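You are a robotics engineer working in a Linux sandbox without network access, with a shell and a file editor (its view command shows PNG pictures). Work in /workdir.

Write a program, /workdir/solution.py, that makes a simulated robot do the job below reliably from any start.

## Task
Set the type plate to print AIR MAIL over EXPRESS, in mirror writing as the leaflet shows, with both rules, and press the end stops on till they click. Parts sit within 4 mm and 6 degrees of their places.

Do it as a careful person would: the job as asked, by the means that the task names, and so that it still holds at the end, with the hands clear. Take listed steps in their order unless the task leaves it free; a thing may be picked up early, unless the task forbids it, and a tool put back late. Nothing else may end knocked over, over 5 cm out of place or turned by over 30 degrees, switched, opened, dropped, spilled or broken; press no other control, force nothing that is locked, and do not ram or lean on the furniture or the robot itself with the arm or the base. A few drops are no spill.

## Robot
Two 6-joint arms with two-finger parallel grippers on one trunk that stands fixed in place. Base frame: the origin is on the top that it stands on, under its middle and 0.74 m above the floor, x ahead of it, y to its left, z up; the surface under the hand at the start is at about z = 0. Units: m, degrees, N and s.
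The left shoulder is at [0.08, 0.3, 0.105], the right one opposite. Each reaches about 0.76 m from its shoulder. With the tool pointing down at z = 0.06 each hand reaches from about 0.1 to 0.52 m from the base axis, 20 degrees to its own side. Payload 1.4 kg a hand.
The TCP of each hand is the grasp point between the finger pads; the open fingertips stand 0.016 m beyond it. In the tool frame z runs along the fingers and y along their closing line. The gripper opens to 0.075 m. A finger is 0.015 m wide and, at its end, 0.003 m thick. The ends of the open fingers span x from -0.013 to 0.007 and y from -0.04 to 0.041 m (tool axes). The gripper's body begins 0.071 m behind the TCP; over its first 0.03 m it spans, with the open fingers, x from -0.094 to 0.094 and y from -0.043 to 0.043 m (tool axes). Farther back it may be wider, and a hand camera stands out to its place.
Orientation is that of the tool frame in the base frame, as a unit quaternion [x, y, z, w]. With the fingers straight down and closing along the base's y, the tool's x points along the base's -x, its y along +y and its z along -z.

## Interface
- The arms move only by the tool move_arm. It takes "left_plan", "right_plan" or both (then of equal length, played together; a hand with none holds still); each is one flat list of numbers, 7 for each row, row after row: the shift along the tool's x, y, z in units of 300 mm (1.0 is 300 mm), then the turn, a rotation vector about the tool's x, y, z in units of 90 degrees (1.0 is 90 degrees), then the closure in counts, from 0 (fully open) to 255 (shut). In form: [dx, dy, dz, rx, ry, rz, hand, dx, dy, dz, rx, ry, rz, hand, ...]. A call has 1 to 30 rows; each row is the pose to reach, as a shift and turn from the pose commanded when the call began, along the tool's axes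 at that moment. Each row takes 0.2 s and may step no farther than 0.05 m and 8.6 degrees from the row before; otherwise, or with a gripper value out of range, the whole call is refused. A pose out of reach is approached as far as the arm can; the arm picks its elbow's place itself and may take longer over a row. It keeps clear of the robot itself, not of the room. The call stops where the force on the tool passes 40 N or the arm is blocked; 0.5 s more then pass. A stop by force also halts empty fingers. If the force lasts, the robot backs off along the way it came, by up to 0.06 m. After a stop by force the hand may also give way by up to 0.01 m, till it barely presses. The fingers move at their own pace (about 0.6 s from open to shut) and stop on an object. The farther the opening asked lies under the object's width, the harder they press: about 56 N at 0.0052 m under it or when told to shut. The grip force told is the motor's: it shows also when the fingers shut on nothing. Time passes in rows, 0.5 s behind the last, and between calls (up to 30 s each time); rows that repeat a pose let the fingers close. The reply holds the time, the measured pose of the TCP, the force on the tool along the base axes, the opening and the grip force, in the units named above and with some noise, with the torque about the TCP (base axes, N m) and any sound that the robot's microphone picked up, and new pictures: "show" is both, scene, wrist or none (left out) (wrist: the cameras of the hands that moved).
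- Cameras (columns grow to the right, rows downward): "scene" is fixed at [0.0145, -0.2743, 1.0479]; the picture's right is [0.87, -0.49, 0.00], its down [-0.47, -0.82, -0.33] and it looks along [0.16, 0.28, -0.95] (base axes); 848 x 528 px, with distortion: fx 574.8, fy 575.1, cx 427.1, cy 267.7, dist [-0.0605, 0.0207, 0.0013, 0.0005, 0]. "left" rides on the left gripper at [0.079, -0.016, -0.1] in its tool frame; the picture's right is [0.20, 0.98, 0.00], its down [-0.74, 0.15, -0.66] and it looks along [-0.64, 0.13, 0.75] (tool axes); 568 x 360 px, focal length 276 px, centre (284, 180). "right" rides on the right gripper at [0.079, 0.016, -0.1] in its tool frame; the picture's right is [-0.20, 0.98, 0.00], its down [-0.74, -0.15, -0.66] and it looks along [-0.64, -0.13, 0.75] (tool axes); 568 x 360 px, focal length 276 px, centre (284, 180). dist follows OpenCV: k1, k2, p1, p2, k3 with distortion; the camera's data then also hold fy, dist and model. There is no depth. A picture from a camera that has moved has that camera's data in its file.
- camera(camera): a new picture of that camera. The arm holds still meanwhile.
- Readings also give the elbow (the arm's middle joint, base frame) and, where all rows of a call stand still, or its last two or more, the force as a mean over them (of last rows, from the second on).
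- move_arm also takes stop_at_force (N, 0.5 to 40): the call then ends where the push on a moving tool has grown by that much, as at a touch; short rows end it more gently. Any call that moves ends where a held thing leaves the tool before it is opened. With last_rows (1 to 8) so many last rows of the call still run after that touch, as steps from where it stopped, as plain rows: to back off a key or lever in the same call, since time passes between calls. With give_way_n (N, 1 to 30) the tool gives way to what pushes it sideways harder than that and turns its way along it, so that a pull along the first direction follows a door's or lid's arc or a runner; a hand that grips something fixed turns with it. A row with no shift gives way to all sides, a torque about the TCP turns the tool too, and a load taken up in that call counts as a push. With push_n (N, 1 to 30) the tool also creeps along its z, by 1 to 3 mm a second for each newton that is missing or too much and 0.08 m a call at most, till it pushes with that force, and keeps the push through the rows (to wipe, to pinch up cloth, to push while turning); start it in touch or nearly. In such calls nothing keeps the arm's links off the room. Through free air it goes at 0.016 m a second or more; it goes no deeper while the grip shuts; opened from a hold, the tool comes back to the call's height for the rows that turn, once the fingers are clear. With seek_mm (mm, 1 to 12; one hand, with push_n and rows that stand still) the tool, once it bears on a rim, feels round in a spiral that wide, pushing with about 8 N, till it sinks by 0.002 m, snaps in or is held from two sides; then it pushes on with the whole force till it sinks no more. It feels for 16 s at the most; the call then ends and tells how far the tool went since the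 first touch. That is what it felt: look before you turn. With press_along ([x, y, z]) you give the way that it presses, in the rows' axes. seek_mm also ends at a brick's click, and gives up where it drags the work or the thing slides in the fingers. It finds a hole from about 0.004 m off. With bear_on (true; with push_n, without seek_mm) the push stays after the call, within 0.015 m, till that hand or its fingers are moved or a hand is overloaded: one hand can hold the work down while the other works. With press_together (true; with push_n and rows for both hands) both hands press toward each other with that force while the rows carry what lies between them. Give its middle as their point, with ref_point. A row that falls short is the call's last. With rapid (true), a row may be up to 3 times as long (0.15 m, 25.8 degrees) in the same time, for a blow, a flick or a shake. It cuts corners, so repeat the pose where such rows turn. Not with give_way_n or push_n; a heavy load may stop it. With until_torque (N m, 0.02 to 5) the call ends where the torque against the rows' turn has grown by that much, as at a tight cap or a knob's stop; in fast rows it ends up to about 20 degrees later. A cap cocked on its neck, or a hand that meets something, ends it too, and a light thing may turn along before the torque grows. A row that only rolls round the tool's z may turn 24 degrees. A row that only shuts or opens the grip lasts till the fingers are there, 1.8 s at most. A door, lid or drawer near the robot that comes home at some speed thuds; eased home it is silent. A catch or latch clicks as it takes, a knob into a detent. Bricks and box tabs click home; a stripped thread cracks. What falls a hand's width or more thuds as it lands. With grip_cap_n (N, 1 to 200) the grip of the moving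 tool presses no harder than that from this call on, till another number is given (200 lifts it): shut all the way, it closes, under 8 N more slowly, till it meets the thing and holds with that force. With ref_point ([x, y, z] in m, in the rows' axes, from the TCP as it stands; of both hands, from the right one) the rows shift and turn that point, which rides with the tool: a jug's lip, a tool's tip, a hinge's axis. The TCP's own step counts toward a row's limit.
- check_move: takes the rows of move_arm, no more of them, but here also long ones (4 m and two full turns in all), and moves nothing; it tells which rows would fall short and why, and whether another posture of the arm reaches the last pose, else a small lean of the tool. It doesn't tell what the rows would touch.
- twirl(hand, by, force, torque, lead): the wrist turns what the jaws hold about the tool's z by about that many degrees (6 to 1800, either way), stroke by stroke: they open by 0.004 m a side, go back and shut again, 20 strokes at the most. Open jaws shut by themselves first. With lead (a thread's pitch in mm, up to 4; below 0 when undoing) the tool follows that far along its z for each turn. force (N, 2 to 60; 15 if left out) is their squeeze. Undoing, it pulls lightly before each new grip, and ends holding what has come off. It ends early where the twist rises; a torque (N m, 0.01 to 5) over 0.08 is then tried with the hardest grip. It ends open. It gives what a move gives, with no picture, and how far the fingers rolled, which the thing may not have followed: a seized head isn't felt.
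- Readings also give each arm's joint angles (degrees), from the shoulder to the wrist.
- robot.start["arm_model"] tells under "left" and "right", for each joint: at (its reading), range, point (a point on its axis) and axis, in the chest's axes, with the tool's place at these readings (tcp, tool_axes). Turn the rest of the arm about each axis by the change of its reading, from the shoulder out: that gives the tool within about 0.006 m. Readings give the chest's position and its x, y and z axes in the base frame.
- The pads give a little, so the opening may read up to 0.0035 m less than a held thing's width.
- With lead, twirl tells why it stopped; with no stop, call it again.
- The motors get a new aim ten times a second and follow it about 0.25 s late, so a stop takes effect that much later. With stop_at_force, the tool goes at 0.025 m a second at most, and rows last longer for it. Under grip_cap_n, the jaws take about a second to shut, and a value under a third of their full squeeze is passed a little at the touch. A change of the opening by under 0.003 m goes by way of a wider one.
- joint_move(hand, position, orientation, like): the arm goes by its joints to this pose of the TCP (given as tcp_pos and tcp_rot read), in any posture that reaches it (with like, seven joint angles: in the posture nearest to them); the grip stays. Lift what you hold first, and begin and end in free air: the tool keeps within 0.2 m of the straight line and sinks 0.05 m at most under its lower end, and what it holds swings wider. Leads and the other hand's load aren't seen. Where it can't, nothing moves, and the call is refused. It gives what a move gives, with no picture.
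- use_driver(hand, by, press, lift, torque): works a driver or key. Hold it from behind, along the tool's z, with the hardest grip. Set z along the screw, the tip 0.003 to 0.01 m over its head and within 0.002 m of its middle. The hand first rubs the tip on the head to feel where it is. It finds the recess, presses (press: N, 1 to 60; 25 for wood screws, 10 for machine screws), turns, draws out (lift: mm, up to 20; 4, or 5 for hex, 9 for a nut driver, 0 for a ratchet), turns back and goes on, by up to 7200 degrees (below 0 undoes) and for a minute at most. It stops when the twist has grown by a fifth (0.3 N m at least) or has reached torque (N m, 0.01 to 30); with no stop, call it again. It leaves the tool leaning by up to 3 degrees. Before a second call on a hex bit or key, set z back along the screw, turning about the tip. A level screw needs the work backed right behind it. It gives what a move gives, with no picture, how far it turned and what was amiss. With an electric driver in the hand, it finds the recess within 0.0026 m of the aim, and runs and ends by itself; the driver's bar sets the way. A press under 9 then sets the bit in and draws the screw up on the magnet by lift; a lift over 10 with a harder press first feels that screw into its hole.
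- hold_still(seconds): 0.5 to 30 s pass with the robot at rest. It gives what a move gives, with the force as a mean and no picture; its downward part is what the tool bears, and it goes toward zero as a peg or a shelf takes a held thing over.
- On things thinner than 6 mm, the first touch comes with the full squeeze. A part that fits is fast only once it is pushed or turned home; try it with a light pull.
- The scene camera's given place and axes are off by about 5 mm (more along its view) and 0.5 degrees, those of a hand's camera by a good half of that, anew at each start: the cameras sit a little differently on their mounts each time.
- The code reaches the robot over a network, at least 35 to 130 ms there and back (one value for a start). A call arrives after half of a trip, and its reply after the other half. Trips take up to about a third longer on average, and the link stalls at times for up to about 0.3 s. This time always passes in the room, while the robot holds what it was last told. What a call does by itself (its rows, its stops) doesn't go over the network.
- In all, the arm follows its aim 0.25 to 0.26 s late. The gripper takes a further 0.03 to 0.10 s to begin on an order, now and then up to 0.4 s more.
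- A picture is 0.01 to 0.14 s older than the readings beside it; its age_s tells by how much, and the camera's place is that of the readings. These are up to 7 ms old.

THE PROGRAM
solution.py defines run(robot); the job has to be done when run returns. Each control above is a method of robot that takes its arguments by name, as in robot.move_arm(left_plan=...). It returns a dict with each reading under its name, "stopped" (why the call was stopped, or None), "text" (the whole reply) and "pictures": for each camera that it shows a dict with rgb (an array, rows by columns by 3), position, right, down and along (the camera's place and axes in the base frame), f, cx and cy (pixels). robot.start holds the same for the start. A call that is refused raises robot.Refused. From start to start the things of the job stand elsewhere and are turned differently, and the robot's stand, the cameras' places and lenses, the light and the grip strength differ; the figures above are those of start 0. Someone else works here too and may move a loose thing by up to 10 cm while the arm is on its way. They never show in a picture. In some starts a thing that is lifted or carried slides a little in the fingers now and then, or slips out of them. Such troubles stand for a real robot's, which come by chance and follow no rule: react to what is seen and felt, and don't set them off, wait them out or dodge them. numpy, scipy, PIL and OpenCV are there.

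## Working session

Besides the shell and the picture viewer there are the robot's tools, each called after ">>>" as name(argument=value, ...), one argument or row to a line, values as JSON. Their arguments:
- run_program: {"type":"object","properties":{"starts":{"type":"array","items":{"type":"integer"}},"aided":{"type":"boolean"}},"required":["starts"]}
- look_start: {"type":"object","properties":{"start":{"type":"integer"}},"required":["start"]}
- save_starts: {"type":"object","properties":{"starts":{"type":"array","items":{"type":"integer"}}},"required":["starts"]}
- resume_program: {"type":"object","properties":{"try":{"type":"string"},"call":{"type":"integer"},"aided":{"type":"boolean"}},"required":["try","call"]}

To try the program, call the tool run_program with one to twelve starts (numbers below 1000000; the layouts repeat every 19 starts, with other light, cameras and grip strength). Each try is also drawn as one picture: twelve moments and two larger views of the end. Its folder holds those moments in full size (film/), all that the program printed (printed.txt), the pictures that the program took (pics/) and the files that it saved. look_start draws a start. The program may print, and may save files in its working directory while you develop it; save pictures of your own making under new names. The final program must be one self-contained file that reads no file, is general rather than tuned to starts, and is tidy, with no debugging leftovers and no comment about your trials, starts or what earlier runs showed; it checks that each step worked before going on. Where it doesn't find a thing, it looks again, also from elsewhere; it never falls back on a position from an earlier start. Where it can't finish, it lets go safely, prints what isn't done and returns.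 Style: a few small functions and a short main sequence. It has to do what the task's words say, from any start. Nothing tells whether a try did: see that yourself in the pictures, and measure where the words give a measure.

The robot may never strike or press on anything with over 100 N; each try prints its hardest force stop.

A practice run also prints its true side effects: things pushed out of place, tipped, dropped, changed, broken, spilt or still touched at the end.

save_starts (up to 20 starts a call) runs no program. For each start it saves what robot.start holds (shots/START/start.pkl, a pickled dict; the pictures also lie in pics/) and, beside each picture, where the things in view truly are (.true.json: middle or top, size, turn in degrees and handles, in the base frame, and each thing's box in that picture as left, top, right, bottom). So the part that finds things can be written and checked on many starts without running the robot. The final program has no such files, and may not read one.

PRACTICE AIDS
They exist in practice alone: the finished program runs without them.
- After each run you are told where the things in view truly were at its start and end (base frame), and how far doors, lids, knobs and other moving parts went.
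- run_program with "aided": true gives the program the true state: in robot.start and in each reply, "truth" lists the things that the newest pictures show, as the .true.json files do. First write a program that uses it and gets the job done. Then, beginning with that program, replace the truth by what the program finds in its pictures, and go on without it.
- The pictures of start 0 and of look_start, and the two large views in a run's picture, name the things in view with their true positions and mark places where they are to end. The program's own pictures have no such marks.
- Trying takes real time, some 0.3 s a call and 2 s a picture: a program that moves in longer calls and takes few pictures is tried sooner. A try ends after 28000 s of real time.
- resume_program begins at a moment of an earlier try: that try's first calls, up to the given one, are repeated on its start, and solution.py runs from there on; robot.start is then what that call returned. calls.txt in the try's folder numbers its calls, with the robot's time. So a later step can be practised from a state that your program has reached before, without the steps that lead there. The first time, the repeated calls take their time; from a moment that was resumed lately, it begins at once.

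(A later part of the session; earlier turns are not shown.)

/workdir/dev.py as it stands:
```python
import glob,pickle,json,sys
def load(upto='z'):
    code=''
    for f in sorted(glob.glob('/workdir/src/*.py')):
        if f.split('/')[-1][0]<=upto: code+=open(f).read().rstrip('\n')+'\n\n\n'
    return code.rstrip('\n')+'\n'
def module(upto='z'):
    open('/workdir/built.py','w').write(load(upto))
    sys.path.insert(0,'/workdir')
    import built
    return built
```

```bash
cd /workdir; ls; wc -l src/*.py exp2.py; cat src/a_geom.py src/b_kin.py
```

```text
__pycache__
built.py
cal0.pkl
cal10.pkl
cal5.pkl
dev.py
exp.py
exp2.py
glyphs.pkl
mont.py
o0.txt
o10.txt
o5.txt
pics
runs
shots
show.py
solution.py
src
start0
t1.py
t10.py
t11.py
t12.py
t13.py
t14.py
t15.py
t16.py
t17.py
t18.py
t19.py
t2.py
t20.py
t21.py
t22.py
t3.py
t4.py
t5.py
t6.py
t7.py
t8.py
t9.py
u.py
v
   73 src/a_geom.py
   55 src/b_kin.py
  142 src/c_view.py
  195 src/d_shapes.py
  172 src/e_find.py
  150 src/g_arm.py
  101 exp2.py
  888 total
import copy
import itertools
from dataclasses import dataclass, field
from functools import lru_cache

import cv2
import numpy as np
from scipy import ndimage
from scipy.spatial.transform import Rotation

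MM = 0.001
DEG = np.pi / 180
UP = np.array([0.0, 0.0, 1.0])


# ---------------------------------------------------------------- geometry

def turn(vector):
    """Rotation matrix of a rotation vector."""
    return cv2.Rodrigues(np.asarray(vector, float))[0]


def turn_vector(rotation):
    return Rotation.from_matrix(rotation).as_rotvec()


def pose(rotation=np.eye(3), place=(0, 0, 0)):
    out = np.eye(4)
    out[:3, :3], out[:3, 3] = rotation, place
    return out


def shift(x=0.0, y=0.0, z=0.0):
    return pose(place=(x, y, z))


def flat_pose(x, y, yaw, z=0.0):
    return pose(turn(UP * yaw), (x, y, z))


def inv(frame):
    return pose(frame[:3, :3].T, -frame[:3, :3].T @ frame[:3, 3])


def apply(frame, points):
    return np.asarray(points) @ frame[:3, :3].T + frame[:3, 3]


def twist(six):
    """Pose of a shift followed by a rotation vector."""
    return pose(turn(six[3:]), six[:3])


def untwist(frame):
    return np.concatenate([frame[:3, 3], turn_vector(frame[:3, :3])])


def yaw_of(frame):
    return np.arctan2(frame[1, 0] - frame[0, 1], frame[0, 0] + frame[1, 1])


def wrap(angle, period=2 * np.pi):
    return (angle + period / 2) % period - period / 2


def unit(vectors):
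    return vectors / (np.linalg.norm(vectors, axis=-1, keepdims=True) + 1e-12)


def blend(a, b, share):
    """Pose that lies the given share of the way from a to b."""
    rotation = a[:3, :3] @ turn(share * turn_vector(a[:3, :3].T @ b[:3, :3]))
    return pose(rotation, a[:3, 3] + share * (b[:3, 3] - a[:3, 3]))
# ---------------------------------------------------------------- arm kinematics

SIDES = {"left": 1, "right": -1}
TOOL_AXES = np.array([[0.0, 0, 1], [0, 1, 0], [-1, 0, 0]])
UPPER_ARM, FOREARM, WRIST_LINK = 0.264, np.array([0.245, 0, 0.06]), 0.074
TOOL_OFFSET = np.array([0.1663, 0, -0.044])
JOINT_AXES = np.eye(3)[[2, 1, 1, 1, 2, 0]]
JOINT_LOW = np.radians([-145, -85, -72, -86, -85, -115])
JOINT_HIGH = np.radians([145, 115, 82, 86, 85, 115])


def arm_root(side):
    return np.array([0.06, 0.3 * side, 0.105])


def link_frames(side, joints):
    """Frames of the six links, then that of the TCP."""
    offsets = [arm_root(side), (0.02, 0, 0), (0, 0, UPPER_ARM), FOREARM, (WRIST_LINK, 0, 0), (0, 0, 0)]
    frames = [np.eye(4)]
    for offset, axis, angle in zip(offsets, JOINT_AXES, joints):
        frames.append(frames[-1] @ pose(turn(axis * angle), offset))
    return frames[1:] + [frames[-1] @ pose(TOOL_AXES, TOOL_OFFSET)]


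def forward(side, joints):
    return link_frames(side, joints)[-1]


def inverse(side, tools):
    """Elbow-up joint angles for one tool pose or a stack of them; the elbow is straight where it is too far."""
    axes = tools[..., :3, :3] @ TOOL_AXES.T
    wrist = tools[..., :3, 3] - axes @ TOOL_OFFSET - arm_root(side)
    swing = np.arctan2(wrist[..., 1], wrist[..., 0])
    cos, sin = np.cos(swing)[..., None], np.sin(swing)[..., None]
    ahead = cos * axes[..., 0, :] + sin * axes[..., 1, :]
    across = cos * axes[..., 1, :] - sin * axes[..., 0, :]
    pitch = np.arctan2(-axes[..., 2, 0], ahead[..., 0])
    out = np.hypot(wrist[..., 0], wrist[..., 1]) - 0.02 - WRIST_LINK * np.cos(pitch)
    up = wrist[..., 2] + WRIST_LINK * np.sin(pitch)
    forearm = np.linalg.norm(FOREARM)
    bend = np.arccos(np.clip((out ** 2 + up ** 2 - UPPER_ARM ** 2 - forearm ** 2) / (2 * UPPER_ARM * forearm), -1, 1))
    shoulder = np.arctan2(out, up) - np.arctan2(forearm * np.sin(bend), UPPER_ARM + forearm * np.cos(bend))
    elbow = bend - np.arctan2(FOREARM[0], FOREARM[2])
    return np.stack([swing, shoulder, elbow, pitch - shoulder - elbow, np.arcsin(np.clip(across[..., 0], -1, 1)),
                     np.arctan2(-across[..., 2], across[..., 1])], -1)


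def joint_room(joints):
    """Angle left to the nearest joint limit; negative beyond it."""
    return np.minimum(joints - JOINT_LOW, JOINT_HIGH - joints).min(-1)


def tool_pose(place, heading, lean=0.0, roll=0.0):
    """Fingers down with the camera looking toward heading, leant forward and then rolled sideways."""
    return pose(turn(UP * heading) @ turn((0, -lean, 0)) @ turn((roll, 0, 0)) @ np.diag([-1.0, 1, -1]), place)
```

```bash
cd /workdir; cat src/c_view.py src/d_shapes.py
```

```text
# ---------------------------------------------------------------- pictures and edge fitting

BRIGHT = np.array([1, 1, 1]) / 3
WARM = np.array([1, -0.5, -0.5])
RED = np.array([1, -1.6, 0.6])
NOT_GREEN = np.array([1, -2.0, 1])
TABLE_COLOUR = np.array([90.0, 117, 97])


def camera_pose(picture):
    axes = np.array([picture["right"], picture["down"], picture["along"]]).T
    return pose(Rotation.from_matrix(axes).as_matrix(), picture["position"])


def white_balance(picture):
    """Gains that give the green table its usual colour."""
    rgb = cv2.blur(picture["rgb"], (9, 9)).reshape(-1, 3).astype(float)
    other = rgb @ NOT_GREEN
    return TABLE_COLOUR / np.median(rgb[other <= np.percentile(other, 10)], 0)


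def sample(image, pixels):
    """Image values at fractional pixels; zero outside the image."""
    grid = np.clip(pixels, -99, 9999).astype(np.float32).reshape(len(pixels), -1, 2)
    return cv2.remap(image, grid, None, cv2.INTER_LINEAR).reshape(pixels.shape[:-1] + image.shape[2:])


class View:
    """A picture, the pose of its camera and a mask of the pixels that show the scene."""

    def __init__(self, picture, camera, gains=1.0):
        self.rgb = cv2.GaussianBlur((picture["rgb"] * gains).astype(np.float32), (0, 0), 0.6)
        self.camera = camera
        self.focal = np.array([picture["f"], picture.get("fy", picture["f"])])
        self.centre = np.array([picture["cx"], picture["cy"]]) - 0.5
        self.lens = np.array(picture.get("dist", np.zeros(5)), float)
        self.clear = np.ones(self.rgb.shape[:2], np.float32)

    def project(self, points):
        local = apply(inv(self.camera), points)
        depth = np.maximum(local[..., 2], 0.005)
        x, y = local[..., 0] / depth, local[..., 1] / depth
        if self.lens.any():
            k1, k2, p1, p2, k3 = self.lens
            square = np.minimum(x * x + y * y, 2.0)
            gain = 1 + square * (k1 + square * (k2 + square * k3))
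            x, y = (x * gain + 2 * p1 * x * y + p2 * (square + 2 * x * x),
                    y * gain + 2 * p2 * x * y + p1 * (square + 2 * y * y))
        return np.stack([x, y], -1) * self.focal + self.centre

    def on_level(self, pixels, height):
        """Points where the rays of these pixels meet a level plane."""
        flat = (np.reshape(pixels, (-1, 2)) - self.centre) / self.focal
        if self.lens.any():
            flat = cv2.undistortPoints(flat[:, None], np.eye(3), self.lens)[:, 0]
        rays = np.column_stack([flat, np.ones(len(flat))]) @ self.camera[:3, :3].T
        return self.camera[:3, 3] + rays * ((height - self.camera[2, 3]) / np.minimum(rays[:, 2:], -1e-3))

    def pixel_size(self, point):
        return np.linalg.norm(point - self.camera[:3, 3]) / self.focal[0]

    def outline(self, points):
        """Mask of the convex hull of these points."""
        hull = cv2.convexHull(np.round(np.clip(self.project(points), -3000, 3000) * 8).astype(np.int32))
        return cv2.fillConvexPoly(np.zeros(self.clear.shape, np.uint8), hull, 1, shift=3)

    def without(self, bodies, margin=2):
        """The same view with these convex bodies masked out."""
        hidden = np.zeros(self.clear.shape, np.uint8)
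        for body in bodies:
            hidden |= self.outline(body)
        other = copy.copy(self)
        other.clear = self.clear * (1 - cv2.dilate(hidden, np.ones((2 * margin + 1,) * 2, np.uint8)))
        return other


def edge(start, end, outward, contrast, step=4 * MM):
    """Rows of [middle, half span, outward, contrast]; the colour contrast falls toward outward."""
    start, end = np.asarray(start, float), np.asarray(end, float)
    count = max(1, round(np.linalg.norm(end - start) / step))
    middles = start + (np.arange(count)[:, None] + 0.5) / count * (end - start)
    rest = np.concatenate([(end - start) / count * 0.4, outward, contrast])
    return np.hstack([middles, np.tile(rest, (count, 1))])


def find_edges(view, frame, edges, reach):
    """For each visible edge piece: its row, the image normal, the pixel found and whether one was found."""
    points = apply(frame, edges[:, :3])
    middle = view.project(points)
    span = view.project(points + edges[:, 3:6] @ frame[:3, :3].T) - middle
    outward = view.project(points + edges[:, 6:9] @ frame[:3, :3].T * MM) - middle
    normal = unit(span[:, ::-1] * [1, -1])
    normal *= np.sign((normal * outward).sum(1))[:, None]
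    offsets = np.arange(-reach - 1, reach + 1.01, 0.5)
    grid = (middle[:, None, None] + offsets[:, None, None] * normal[:, None, None]
            + np.linspace(-1, 1, 5)[:, None] * span[:, None, None])
    clear = sample(view.clear, grid).min(2) > 0.99
    colours = sample(view.rgb, grid).mean(2)
    profile = (colours * edges[:, None, 9:12]).sum(2) / (colours.mean((1, 2))[:, None] + 15)
    fall = (profile[:, :-2] - profile[:, 2:]) * (clear[:, :-2] & clear[:, 2:])
    offsets = offsets[1:-1]
    best = np.argmax((fall * np.exp(-0.5 * (offsets / reach) ** 2))[:, 1:-1], 1) + 1
    before, peak, after = (fall[np.arange(len(edges)), best + k] for k in (-1, 0, 1))
    offset = offsets[best] + 0.25 * np.clip((after - before) / (2 * peak - before - after + 1e-9), -2, 2)
    found = (peak > 0.045) & (peak >= 0.9 * np.maximum(before, after)) & (before != 0) & (after != 0)
    seen = clear[:, np.abs(np.arange(clear.shape[1]) - clear.shape[1] // 2) <= 3].all(1)
    return edges[seen], normal[seen], (middle + offset[:, None] * normal)[seen], found[seen]


@dataclass
class Fit:
    frame: np.ndarray
    information: np.ndarray
    hits: int
    share: float

    def spread(self):
        """Standard deviations of the pose that the picture alone supports."""
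        return np.sqrt(np.diag(np.linalg.inv(self.information + np.eye(6))))


def fit_edges(view, model, guess, leeway, reaches=(6, 4, 2.5, 2), start=None):
    """Move a model from its guessed pose, held back by the leeway, till its edges lie on those in the picture."""
    frame, prior = guess if start is None else start, np.diag(1 / np.asarray(leeway) ** 2)
    for reach in reaches:
        edges, normal, target, found = find_edges(view, frame, model(apply(inv(frame), view.camera[:3, 3])), reach)
        if found.sum() < 6:
            return Fit(frame, np.zeros((6, 6)), 0, 0.0)
        points, normal, target = edges[found, :3], normal[found], target[found]
        for _ in range(3):
            world = apply(frame, points)
            pixels = view.project(world)
            miss = ((pixels - target) * normal).sum(1)
            moved = view.project(world + 1e-5 * frame[:3, :3].T[:, None])
            slope = ((moved - pixels) * normal).sum(2).T / 1e-5
            jacobian = np.hstack([slope, np.cross(points, slope)])
            weight = 1 / (1 + (miss / (0.25 * reach)) ** 2) / max(0.6, 0.25 * reach) ** 2
            information = jacobian.T @ (jacobian * weight[:, None])
            pull = jacobian.T @ (weight * miss) + prior @ untwist(inv(guess) @ frame)
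            frame = frame @ twist(-np.linalg.solve(information + prior, pull))
    hits = int((np.abs(miss) < 0.9).sum())
    return Fit(frame, information, hits, hits / len(edges))
# ---------------------------------------------------------------- shapes of the parts, the plate and the hand

BODY, RELIEF, STROKE, BEVEL = 20 * MM, 23 * MM, 1.75 * MM, 0.3 * MM
BOWL = [(6.5, -10), (6.5, 10), (-3.3, 10), (-6.5, 7), (-6.5, 2), (-3.3, -0.8), (6.5, -0.8)]
GLYPHS = {
    "A": [[(-6.5, -10), (0, 10), (6.5, -10)], [(-4, -3.8), (4, -3.8)]],
    "E": [[(-6.5, 10), (6.5, 10), (6.5, -10), (-6.5, -10)], [(6.5, 0), (-3.5, 0)]],
    "I": [[(0, 10), (0, -10)], [(-3.3, 10), (3.3, 10)], [(-3.3, -10), (3.3, -10)]],
    "L": [[(6.5, 10), (6.5, -10), (-6.5, -10)]],
    "M": [[(-6.5, -10), (-6.5, 10), (0, -3), (6.5, 10), (6.5, -10)]],
    "N": [[(6.5, -10), (6.5, 10), (-6.5, -10), (-6.5, 10)]],
    "P": [BOWL],
    "R": [BOWL, [(0, -0.8), (-6.5, -10)]],
    "S": [[(-6.5, 7), (-3.3, 10), (3.3, 10), (6.5, 7), (6.5, 3), (-6.5, -3), (-6.5, -7), (-3.3, -10), (3.3, -10),
           (6.5, -7)]],
    "T": [[(-6.5, 10), (6.5, 10)], [(0, 10), (0, -10)]],
    "X": [[(-6.5, -10), (6.5, 10)], [(6.5, -10), (-6.5, 10)]],
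}
QUADRANTS = np.array([[1.0, -1, 0], [1, 1, 0], [-1, 1, 0], [-1, -1, 0]])
FACES = np.array([[1.0, 0, 0], [0, 1, 0], [-1, 0, 0], [0, -1, 0]])


def box(half_x, half_y, low, high):
    return np.vstack([QUADRANTS * [half_x, half_y, 0] + UP * z for z in (low, high)])


class Type:
    """A wooden block or rule with raised red strokes; its frame lies in the middle of its foot."""

    def __init__(self, half, lines, turns):
        self.half, self.turns = np.array(half) * MM, turns
        self.strokes = [np.array(pair) * MM for line in lines for pair in zip(line, line[1:])]
        self.corners = box(*self.half, 0, BODY)
        self.hull = box(*self.half, 0, RELIEF if lines else BODY)
        self.ink_edges = self.stroke_edges()

    def ink_distance(self, points):
        distance = np.full(points.shape[:-1], 1.0)
        for a, b in self.strokes:
            along, local = unit(b - a), points[..., :2] - (a + b) / 2
            beyond = np.abs(local @ along) - np.linalg.norm(b - a) / 2 + 0.3 * MM
            distance = np.minimum(distance, np.maximum(beyond, np.abs(local @ [-along[1], along[0]])) - STROKE)
        return distance

    def stroke_edges(self):
        rows = [np.zeros((0, 12))]
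        for a, b in self.strokes:
            a, b = np.append(a, RELIEF), np.append(b, RELIEF)
            for outward in np.cross(UP, unit(b - a)) * [[1], [-1]]:
                rows.append(edge(a + outward * STROKE, b + outward * STROKE, outward, RED, self.half[0] / 10 + 3 * MM))
        rows = np.vstack(rows)
        return rows[self.ink_distance(rows[:, :3] + 1.6 * MM * rows[:, 6:9]) > 1.2 * MM]

    def behind_ink(self, points, eye):
        """Whether the raised strokes stand between these points on the shoulder and the eye."""
        sight = eye - points
        steps = sight * (RELIEF - BODY) / np.maximum(sight[:, 2:], 0.01)
        return self.ink_distance(points + np.linspace(0, 1, 5)[:, None, None] * steps).min(0) < 0.7 * MM

    def edges(self, eye):
        """Edges that can be seen from this point."""
        foot, sides, shoulder = self.corners[:4], [], []
        facing = ((eye - foot) * FACES).sum(1) > 0
        for i, j in zip(range(4), (1, 2, 3, 0)):
            inset, step = unit(foot[j] - foot[i]) * 1.5 * MM, max(np.linalg.norm(foot[j] - foot[i]) / 24, 3.5 * MM)
            a, b, top = foot[i] + inset, foot[j] - inset, UP * BODY - FACES[i] * BEVEL
            if facing[i]:
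                sides.append(edge(a, b, FACES[i] - UP, WARM, step))
                sides.append(edge(a + UP * (BODY - 2 * BEVEL), b + UP * (BODY - 2 * BEVEL), FACES[i] - UP, BRIGHT, 2 * step))
                shoulder.append(edge(a + top - FACES[i] * BEVEL, b + top - FACES[i] * BEVEL, UP - FACES[i], BRIGHT, 2 * step))
            else:
                shoulder.append(edge(a + top, b + top, FACES[i], WARM, step))
            if facing[i] != facing[j]:
                corner = foot[j] - (FACES[i] + FACES[j]) * BEVEL / 2
                sides.append(edge(corner + UP * 1.5 * MM, corner + UP * 18 * MM, FACES[i] + FACES[j], WARM, 2.5 * MM))
        shoulder, ink = np.vstack(shoulder), self.ink_edges.copy()
        toward = ((eye - ink[:, :3]) * ink[:, 6:9]).sum(1) > 0
        ink[toward, 2] = BODY
        beyond = ink[:, :3] + (eye - ink[:, :3]) * (BODY - ink[:, 2:3]) / np.maximum(eye[2] - ink[:, 2:3], 0.01)
        covered = self.behind_ink(beyond + 1.6 * MM * ink[:, 6:9], eye)
        return np.vstack(sides + [shoulder[~self.behind_ink(shoulder[:, :3], eye)], ink[~covered]])


class EndStop:
    """A black cylinder with a hole underneath."""

    def __init__(self, radius, height):
        self.half, self.height, self.turns = np.array([radius, radius]), height, 12
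        angles = np.arange(24) * np.pi / 12
        self.ring = np.column_stack([np.cos(angles), np.sin(angles), 0 * angles])
        self.hull = self.corners = np.vstack([self.ring * radius, self.ring * radius + UP * height])

    def edges(self, eye):
        radius, rows = self.half[0], []
        for outward in self.ring:
            rim, span = outward * radius, np.cross(UP, outward) * radius / 8
            facing = unit((eye - rim)[:2]) @ outward[:2]
            if facing > 0.15:
                rows.append(edge(rim - span, rim + span, outward - UP, -BRIGHT))
            elif facing < -0.15:
                rows.append(edge(rim - span + UP * self.height, rim + span + UP * self.height, outward, -BRIGHT))
        grazing = np.arccos(radius / max(np.linalg.norm(eye[:2]), 1.01 * radius))
        for sign in (1, -1):
            outward = turn(UP * sign * grazing) @ unit(eye * [1, 1, 0])
            rim = outward * radius
            rows.append(edge(rim + UP * 2 * MM, rim + UP * (self.height - 2 * MM), outward, -BRIGHT))
        return np.vstack(rows)


SHAPES = {letter: Type((10, 14), lines, 2 if letter in "INSX" else 1) for letter, lines in GLYPHS.items()}
SHAPES["blank"] = Type((10, 14), [], 2)
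SHAPES["rule"] = Type((80, 5), [[(-76.5, 0), (76.5, 0)]], 2)
SHAPES["stop"] = EndStop(10 * MM, 20 * MM)

# The plate's frame lies on the table under its middle: x along the lines, y toward the upper line.
PLATE_HALF, PLATE_TOP, PLATE_FLOOR = np.array([104, 82.1]) * MM, 15 * MM, 9 * MM
CHANNELS = np.array([[-94.3, 92.5, 26, 14.15], [-84.1, 82.4, -26, 14.15],
                     [-80.15, 80.15, 68, 5.1], [-80.15, 80.15, -68, 5.1]]) * MM
PINS = np.array([[-82.2, 26], [-72.0, -26]]) * MM
PITCH = 20.3 * MM
PLATE_HULL = box(*PLATE_HALF, 0, PLATE_TOP)


def plate_outline(eye):
    """The plate's outline against the table as seen from this point."""
    rows = []
    for i, outward in enumerate(FACES):
        a, b = PLATE_HULL[i], PLATE_HULL[(i + 1) % 4]
        lift = UP * (0 if (eye - a) @ outward > 0 else PLATE_TOP)
        rows.append(edge(a + lift, b + lift, outward, NOT_GREEN, 12 * MM)[1:-1])
    return np.vstack(rows)


def plate_edges(eye):
    """The plate's outline, and the upper and lower edges of the dark channel walls that face this point."""
    rows = [plate_outline(eye)]
    for left, right, middle, half in CHANNELS:
        corners = QUADRANTS * [(right - left) / 2, half, 0] + [(left + right) / 2, middle, 0]
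        for i, outward in enumerate(FACES):
            a, b = corners[i], corners[(i + 1) % 4]
            inset = unit(b - a) * 2 * MM
            for z, way in ((PLATE_TOP - 0.75 * MM, UP), (PLATE_FLOOR - 0.45 * MM, -UP)):
                offset = UP * z + outward * way[2] * 0.25 * MM
                wall = edge(a + inset + offset, b - inset + offset, way, -BRIGHT, (6 + 6 * (i % 2)) * MM)
                sight = eye - wall[:, :3]
                slope = -(sight @ outward) / sight[:, 2]
                breadth = -(sight @ outward) / (sight ** 2).sum(1)
                open_floor = (way[2] > 0) | (i % 2 == 0) | (slope * 6 * MM < 2 * half - 3 * MM)
                rows.append(wall[(breadth > 1.3) & open_floor])
    return np.vstack(rows)


# Finger outline in the tool frame: x, distance outward from the pad, z.
FINGER_TIP, FINGER_KNEE, FINGER_ROOT, BACK_TIP, BACK_ROOT = np.array(
    [[6.71, 2.59, 14.92], [6.96, 7.37, -12.27], [7.53, 23.76, -52.78], [-5.66, -0.33, 14.01], [-45.5, 1.48, -30.99]]) * MM
FINGER_HULLS = [np.array(points) * MM for points in (
    [[7, 2.6, 16], [7, -0.4, 16], [-5.5, -0.4, 16], [-5.5, 2.6, 16], [7, 7.4, -12], [7, 1, -12], [-29, 1, -12]],
    [[7, 7.4, -12], [7, 1, -12], [-29, 1, -12], [8, 25, -53], [8, 25, -75], [8, 2, -75], [-70, 2, -60], [-70, 25, -60]])]
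PALM = box(0.045, 0.05, -0.1, -0.066) - [0.04, 0, 0]
CAMERA_HULL = box(0.055, 0.03, -0.135, -0.085) + [0.055, 0, 0]
FULL_OPENING, TIP_DEPTH = 75 * MM, 16 * MM


def on_finger(points, sign, opening):
    return points * [1, sign, 1] + [0, sign * opening / 2, 0]


def hand_bodies(opening):
    return [on_finger(hull, sign, opening) for hull in FINGER_HULLS for sign in (1, -1)] + [PALM]


def open_finger_edges(_eye):
    rows = []
    for sign in (1, -1):
        tip, knee, root, back_tip, back_root = on_finger(
            np.array([FINGER_TIP, FINGER_KNEE, FINGER_ROOT, BACK_TIP, BACK_ROOT]), sign, FULL_OPENING)
        rows += [edge(tip, knee, (0, sign, 0), -BRIGHT)[1:], edge(knee, root, (0, sign, 0), -BRIGHT)[1:-2],
                 edge(back_tip, back_root, (-0.3, -sign, 0.2), -BRIGHT)[1:-4]]
    return np.vstack(rows)


def camera_mount(side):
    """Nominal pose of a hand's camera in the tool frame."""
    axes = [[0.2030 * side, -0.7387, -0.6427], [0.9792, 0.1536 * side, 0.1328 * side], [0, -0.6563, 0.7545]]
    return pose(Rotation.from_matrix(axes).as_matrix(), (0.0786, -0.0164 * side, -0.1001))


def arm_bodies(side, joints):
    """Rough convex hulls round the links of an arm."""
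    frames = link_frames(side, joints)
    spine = [arm_root(side) - 0.08 * UP, frames[1][:3, 3], frames[2][:3, 3], apply(frames[2], (0.05, 0, 0.055)),
             frames[3][:3, 3], frames[4][:3, 3], apply(frames[5], (0.07, 0, 0))]
    knob = np.vstack([box(0.028, 0.028, -0.028, 0.028), 0.048 * np.eye(3), -0.048 * np.eye(3)])
    hand = hand_bodies(FULL_OPENING) + [CAMERA_HULL]
    return [np.vstack([knob + a, knob + b]) for a, b in zip(spine, spine[1:])] + [apply(frames[6], h) for h in hand]
```

```bash
cd /workdir; cat src/e_find.py src/g_arm.py
```

```text
# ---------------------------------------------------------------- finding things in a picture

BLOCK_KINDS = list(GLYPHS) + ["blank"]
YAWS = np.arange(72) * 5 * DEG
PATCH = np.stack(np.meshgrid(*[np.arange(-24, 25) * MM] * 2), -1)
WINDOW = np.linalg.norm(PATCH, axis=-1) < 23 * MM
INK_SHARE = 1.25
ON_TABLE = np.array([0.01, 0.01, 1e-5, 1e-4, 1e-4, 0.1])


@dataclass(eq=False)
class Part:
    kind: str
    frame: np.ndarray
    score: float = 1.0
    scores: dict = field(default_factory=dict)
    seen_close: bool = False

    @property
    def place(self):
        return self.frame[:3, 3]


class Plan:
    """A picture redrawn from above, for one height."""

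    def __init__(self, view, centre, half, step, height):
        self.step, self.origin = step, np.asarray(centre[:2]) - half
        axis = np.arange(0, 2 * half + step / 2, step)
        grid = np.stack(np.meshgrid(axis + self.origin[0], axis + self.origin[1], [height]), -1)[:, :, 0]
        pixels = view.project(grid)
        ahead = (grid - view.camera[:3, 3]) @ view.camera[:3, 2] > 0.02
        self.rgb, self.clear = sample(view.rgb, pixels), (sample(view.clear, pixels) > 0.99) & ahead
        self.bright = self.rgb @ BRIGHT
        self.green = self.clear & (self.rgb @ NOT_GREEN < -0.22 * self.bright) & (self.bright > 35)
        self.warm = self.clear & (self.rgb @ WARM > 0.17 * self.bright + 3)

    def mean(self, mask, radius, inner=0.0):
        """Mean of a mask over a disc or ring round each cell."""
        count = int(radius / self.step)
        distance = np.hypot(*np.ogrid[-count:count + 1, -count:count + 1]) * self.step
        kernel = ((distance <= radius) & (distance >= inner)).astype(np.float32)
        return cv2.filter2D(mask.astype(np.float32), -1, kernel / kernel.sum())

    def peaks(self, score, least, apart):
        score = cv2.GaussianBlur(score.astype(np.float32), (0, 0), 1)
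        cells = np.argwhere((score > least) & (score == ndimage.maximum_filter(score, int(apart / self.step) | 1)))
        return self.origin + cells[:, ::-1] * self.step


@lru_cache(maxsize=None)
def letter_faces():
    """One tall image of every letter's face in every turn."""
    turned = [PATCH @ turn(UP * yaw)[:2, :2] for yaw in YAWS]
    return np.float32(np.vstack([np.clip(0.5 - SHAPES[kind].ink_distance(grid) / MM, 0, 1)
                                 for kind in BLOCK_KINDS for grid in turned]))


def ink_templates(eye, blur):
    """The letters with their red walls, seen from a point given from the block's foot."""
    slant = np.clip(-eye[:2] / eye[2] * (RELIEF - BODY) / MM, -8, 8)
    walls = cv2.line(np.zeros((17, 17), np.uint8), (8, 8), np.int32(np.round(8 + slant)).tolist(), 1)
    inks = cv2.GaussianBlur(cv2.dilate(letter_faces(), walls), (0, 0), blur)
    return inks.reshape(len(BLOCK_KINDS), len(YAWS), -1)[:, :, WINDOW.ravel()]


def outline_templates(eye, blur):
    """A block's outline at the height of the ink, seen from a point given from its foot, for each yaw."""
    masks = np.zeros((len(YAWS),) + WINDOW.shape, np.uint8)
    for mask, yaw in zip(masks, YAWS):
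        corners = SHAPES["blank"].corners @ turn(UP * yaw).T
        level = corners + (eye - corners) * (RELIEF - corners[:, 2:]) / (eye[2] - corners[:, 2:])
        cv2.fillConvexPoly(mask, cv2.convexHull(np.int32((level[:, :2] * 0.97 / MM + 24) * 8)), 1, shift=3)
    return ndimage.gaussian_filter(np.float32(masks), (0, blur, blur))[:, WINDOW]


def read_block(view, spot, foot=0.0):
    """The block near this spot: its letter and pose, by correlation with every letter in every turn."""
    centre = np.append(spot, foot)
    eye, blur = view.camera[:3, 3] - centre, float(np.clip(view.pixel_size(centre) / MM, 1, 2.5))
    outlines = outline_templates(eye, blur)
    templates = (INK_SHARE * ink_templates(eye, blur) + outlines).reshape(-1, outlines.shape[1])
    plan = Plan(view, spot, 31 * MM, MM, foot + RELIEF)
    red = np.float32(plan.rgb @ RED / np.sqrt(plan.bright + 20))
    values, weights = (np.lib.stride_tricks.sliding_window_view(image, WINDOW.shape)[..., WINDOW].reshape(225, -1)
                       for image in (red, np.float32(plan.clear)))

    def correlate(shifts):
        weight = weights[shifts] / (weights[shifts].sum(1, keepdims=True) + 1)
        centred = values[shifts] - (weight * values[shifts]).sum(1, keepdims=True)
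        spread = weight @ (templates ** 2).T - (weight @ templates.T) ** 2
        return (weight * centred) @ templates.T / np.sqrt((weight * centred ** 2).sum(1)[:, None] * spread.clip(1e-3) + 1e-6)

    cells = np.argwhere(np.ones((15, 15)))
    coarse = np.flatnonzero((cells % 2 == 1).all(1))
    near = np.flatnonzero(np.abs(cells - cells[coarse[correlate(coarse).max(1).argmax()]]).max(1) <= 2)
    scores = correlate(near).reshape(len(near), len(BLOCK_KINDS), len(YAWS))
    cell, kind, yaw = np.unravel_index(scores.argmax(), scores.shape)
    frame = flat_pose(*(spot + (cells[near[cell], ::-1] - 7) * MM), YAWS[yaw], foot)
    score = scores.max() - 0.3 * (1 - weights[near[cell]].mean())
    return Part(BLOCK_KINDS[kind], frame, score, dict(zip(BLOCK_KINDS, scores.max((0, 2)))))


def find_blocks(view, plan):
    score = plan.mean(plan.warm, 13 * MM) - plan.mean(plan.warm, 32 * MM, 24 * MM)
    alone = plan.mean(plan.green, 36 * MM, 26 * MM) > 0.3
    blocks = [read_block(view, spot) for spot in plan.peaks(score * alone, 0.55, 30 * MM)]
    return [block for block in blocks if block.score > 0.75]


def find_stops(view, plan):
    shade = plan.mean(plan.bright * plan.green, 34 * MM, 22 * MM) / (plan.mean(plan.green, 34 * MM, 22 * MM) + 0.01)
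    dark = plan.clear & ~plan.green & ~plan.warm & (plan.bright < 0.95 * shade)
    score = plan.mean(dark, 11 * MM) - 2 * plan.mean(dark, 32 * MM, 22 * MM)
    alone = plan.mean(plan.green, 32 * MM, 22 * MM) > 0.6
    stops = [Part("stop", flat_pose(*spot, 0)) for spot in plan.peaks(score * alone, 0.55, 30 * MM)]
    for stop in stops:
        stop.score = fit_edges(view, SHAPES["stop"].edges, stop.frame, ON_TABLE + [0, 0, 0.01, 0, 0, 0], (4, 3, 2)).share
    return [stop for stop in stops if stop.score > 0.6]


def find_rules(view, centre, half):
    plan = Plan(view, centre, half, 1.5 * MM, RELIEF)
    red = np.float32(plan.rgb @ RED / (plan.bright + 20))
    ridge = plan.warm & (red > 0.1) & (red - cv2.GaussianBlur(red, (0, 0), 3) > 0.06)
    lines = cv2.HoughLinesP(np.uint8(ridge), 1, 0.5 * DEG, 40, minLineLength=60, maxLineGap=3)
    rules = []
    for ends in [] if lines is None else plan.origin + lines.reshape(-1, 2, 2) * plan.step:
        along = unit(ends[1] - ends[0])
        offsets = np.arange(-140, 141)[:, None] * MM
        strip = (ends.mean(0) + offsets * along)[:, None] + np.array([[-25], [-2], [0], [2], [25]]) * MM * [-along[1], along[0]]
        warm, green = (sample(np.float32(mask), (strip - plan.origin) / plan.step) > 0.5 for mask in (plan.warm, plan.green))
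        labels = ndimage.label(warm[:, 1:4].any(1))[0]
        run = labels == labels[140]
        middle = ends.mean(0) + offsets[run].mean() * along
        fresh = all(np.linalg.norm(rule.place[:2] - middle) > 15 * MM for rule in rules)
        if 145 < run.sum() < 190 and green[run][:, [0, 4]].mean(0).min() > 0.4 and fresh:
            rules.append(Part("rule", flat_pose(*middle, np.arctan2(along[1], along[0]))))
    return rules


def find_parts(view, centre, half):
    """The loose parts that stand on the table round this point."""
    plan = Plan(view, centre, half, 2 * MM, 0.6 * BODY)
    rules = find_rules(view, centre, half)
    blocks = [block for block in find_blocks(view, plan)
              if all((np.abs(apply(inv(rule.frame), block.place)[:2]) > [0.09, 0.014]).any() for rule in rules)]
    return rules + blocks + find_stops(view, plan)


def find_plate(view, centre, half):
    """A rough pose of the plate, but for half a turn, and how well it stands out: 2 at the best."""
    plan = Plan(view, centre, half, 5 * MM, PLATE_TOP / 2)
    grey = plan.clear & ~plan.green & ~plan.warm & (plan.bright < 190)
    evidence = np.float32(grey) - plan.green
    grid = np.stack(np.meshgrid(*[np.arange(-32, 33) * plan.step] * 2), -1)
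    best = (-np.inf, None)
    for yaw in YAWS[:36]:
        outside = (np.abs(grid @ turn(UP * yaw)[:2, :2]) - PLATE_HALF).max(-1)
        inner, rim = outside < 0, (outside > 4 * MM) & (outside < 24 * MM)
        score = cv2.filter2D(evidence, -1, np.float32(inner / inner.sum() - rim / rim.sum()), borderType=cv2.BORDER_CONSTANT)
        row, column = np.unravel_index(score.argmax(), score.shape)
        if score.max() > best[0]:
            best = (score.max(), flat_pose(*(plan.origin + np.array([column, row]) * plan.step), yaw))
    return best[1], best[0]


def fit_plate(view, rough, leeway):
    """The plate's pose from a rough one, the right way round."""
    frame = fit_edges(view, plate_outline, rough, leeway, (16, 10, 6, 3)).frame
    fits = [fit_edges(view, plate_edges, start, leeway, (5, 3, 2)) for start in (frame, frame @ flat_pose(0, 0, np.pi))]
    return max(fits, key=lambda fit: fit.hits)
# ---------------------------------------------------------------- one arm

LINK_LOADS = [(1, 1.0, (0, 0, 0.13)), (2, 0.8, (0.12, 0, 0.05)), (3, 0.4, (0.05, 0, 0.02)), (4, 0.35, (0.02, 0, 0)),
              (5, 0.6, (0.08, 0, -0.01))]
PLAY = np.array([0.18, 0.1, 0.1, 0.25, 0.2, 0.2]) * DEG


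def gravity_torques(side, joints):
    frames, torques = link_frames(side, joints), np.zeros(6)
    axes = np.array([frame[:3, :3] @ axis for frame, axis in zip(frames, JOINT_AXES)])
    origins = np.array([frame[:3, 3] for frame in frames[:6]])
    for link, mass, centre in LINK_LOADS:
        lever = apply(frames[link], centre) - origins
        torques += 9.8 * mass * (lever[:, 0] * axes[:, 1] - lever[:, 1] * axes[:, 0]) * (np.arange(6) <= link)
    return torques


class Calibration:
    """Kalman estimate of what lies between an arm's readings and its true pose: stand, joint zeros, sag and play."""

    def __init__(self, side):
        self.side = side
        self.state = np.concatenate([np.zeros(12), np.array([0, 0.05, 0.1, 0.3, 0.2, 0]) * DEG, np.zeros(6)])
        spread = np.concatenate([np.array([9, 9, 5]) * MM, np.array([0.4, 0.4, 0.8, 1.2, 1.5, 1.5, 3, 1.5, 2.5]) * DEG,
                                 np.array([0, 0.12, 0.15, 0.4, 0.4, 0]) * DEG, PLAY])
        self.covariance = np.diag(spread ** 2)

    def bend(self, joints, state):
        return state[6:12] + state[12:18] * gravity_torques(self.side, joints) + state[18:]

    def tool(self, joints, state=None):
        """The true pose of the tool at these readings."""
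        state = self.state if state is None else state
        return twist(state[:6]) @ forward(self.side, joints + self.bend(joints, state))

    def joints(self, tools):
        """The readings at which the tool truly has this pose, or these poses."""
        joints = inverse(self.side, inv(twist(self.state[:6])) @ tools)
        typical = np.median(joints.reshape(-1, 6), 0)
        return joints - self.bend(typical - self.state[6:12], self.state)

    def moved(self, change):
        """The play is taken up anew as the joints move."""
        keep = np.concatenate([np.ones(18), np.full(6, np.exp(-0.1 - np.abs(change).max() / (12 * DEG)))])
        self.state, self.covariance = self.state * keep, self.covariance * np.outer(keep, keep)
        self.covariance[18:, 18:] += np.diag(PLAY ** 2 * (1 - keep[18:] ** 2))

    def slopes(self, joints, frame):
        """How a thing seen at this pose would seem to move with each number of the state."""
        held = inv(self.tool(joints)) @ frame
        steps = np.eye(len(self.state)) * 1e-5
        return np.array([untwist(inv(frame) @ self.tool(joints, self.state + step) @ held) for step in steps]).T / 1e-5

    def spread(self, joints, frame):
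        slopes = self.slopes(joints, frame)
        return np.sqrt(np.diag(slopes @ self.covariance @ slopes.T))

    def learn(self, joints, fit, known, spread):
        """Learn from the fit of a thing whose pose is known within the spread, unless the two are at odds."""
        slopes, miss = self.slopes(joints, fit.frame), untwist(inv(fit.frame) @ known)
        noise = np.linalg.inv(fit.information + np.eye(6)) + np.diag(np.square(spread))
        total = np.linalg.inv(slopes @ self.covariance @ slopes.T + noise)
        if miss @ total @ miss > 30:
            return False
        gain = self.covariance @ slopes.T @ total
        self.state = self.state + gain @ miss
        self.covariance = self.covariance - gain @ slopes @ self.covariance
        return True


class Arm:
    """Moves one arm between true poses and keeps its latest readings and picture."""

    def __init__(self, robot, name):
        self.robot, self.name, self.side = robot, name, SIDES[name]
        self.calibration = Calibration(self.side)
        self.gains = white_balance(robot.start["pictures"][name])
        self.mount = camera_mount(self.side)
        self.joints = self.command = None
        self.closure = 0
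        self.note(robot.start)

    def note(self, reply):
        self.reply, self.picture = reply, reply["pictures"].get(self.name)
        if self.picture:
            read = camera_pose(self.picture) @ inv(camera_mount(self.side))
        else:
            read = pose(Rotation.from_quat(self.read("tcp_rot")).as_matrix(), self.read("tcp_pos"))
        joints = inverse(self.side, read)
        if self.joints is not None:
            self.calibration.moved(joints - self.joints)
        self.joints = joints

    def read(self, quantity):
        return self.reply[f"{self.name}_{quantity}"]

    @property
    def tool(self):
        return self.calibration.tool(self.joints)

    def view(self):
        tool = self.tool
        hand = [apply(tool, body) for body in hand_bodies(self.read("opening"))]
        return View(self.picture, tool @ self.mount, self.gains).without(hand, 3)

    def measure_mount(self):
        """Find the camera's place on the hand from the open fingers in its picture."""
        nominal = camera_mount(self.side)
        fit = fit_edges(View(self.picture, nominal, self.gains), open_finger_edges, np.eye(4),
                        [0.003] * 3 + [0.004] * 3, (14, 10, 6, 4, 2.5))
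        if fit.share > 0.6:
            self.mount = inv(fit.frame) @ nominal
        return fit.share > 0.6

    def anchor(self, joints=None):
        """Make the commanded pose known by an absolute move; only in free air."""
        joints = self.joints if joints is None else joints
        target = forward(self.side, np.clip(joints, JOINT_LOW, JOINT_HIGH))
        self.note(self.robot.joint_move(hand=self.name, position=target[:3, 3].tolist(),
                                        orientation=Rotation.from_matrix(target[:3, :3]).as_quat().tolist()))
        self.command = target

    def send(self, commands, look=False, **options):
        """Play these commanded poses as rows; False if the call was stopped."""
        for first in range(0, len(commands), 30):
            batch = commands[first:first + 30]
            rows = [np.append(untwist(inv(self.command) @ row) / np.repeat([0.3, np.pi / 2], 3), self.closure) for row in batch]
            show = "wrist" if look and first + 30 >= len(commands) else "none"
            self.note(self.robot.move_arm(**{f"{self.name}_plan": np.ravel(rows).tolist()}, show=show, **options))
            self.command = batch[-1]
            if self.reply["stopped"]:
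                print("stopped:", self.reply["stopped"])
                self.command = forward(self.side, self.joints)
                return False
        return True

    def line(self, target, step=20 * MM, rest=0, trim=False):
        """Commanded poses along a straight line to a true pose; with trim, the present lag is made up for."""
        lag = inverse(self.side, self.command) - self.joints if trim else 0
        goal = forward(self.side, self.calibration.joints(target) + lag)
        way = untwist(inv(self.command) @ goal)
        count = int(max(np.linalg.norm(way[:3]) / step, np.linalg.norm(way[3:]) / (6 * DEG))) + 1
        return [blend(self.command, goal, (k + 1) / count) for k in range(count)] + [goal] * rest

    def move(self, target, step=20 * MM, rest=0, trim=False, **options):
        return self.send(self.line(target, step, rest, trim), **options)

    def grip(self, opening, **options):
        self.closure = int(round(255 * np.clip(1 - opening / FULL_OPENING, 0, 1)))
        return self.send([self.command] * 3, **options)
```

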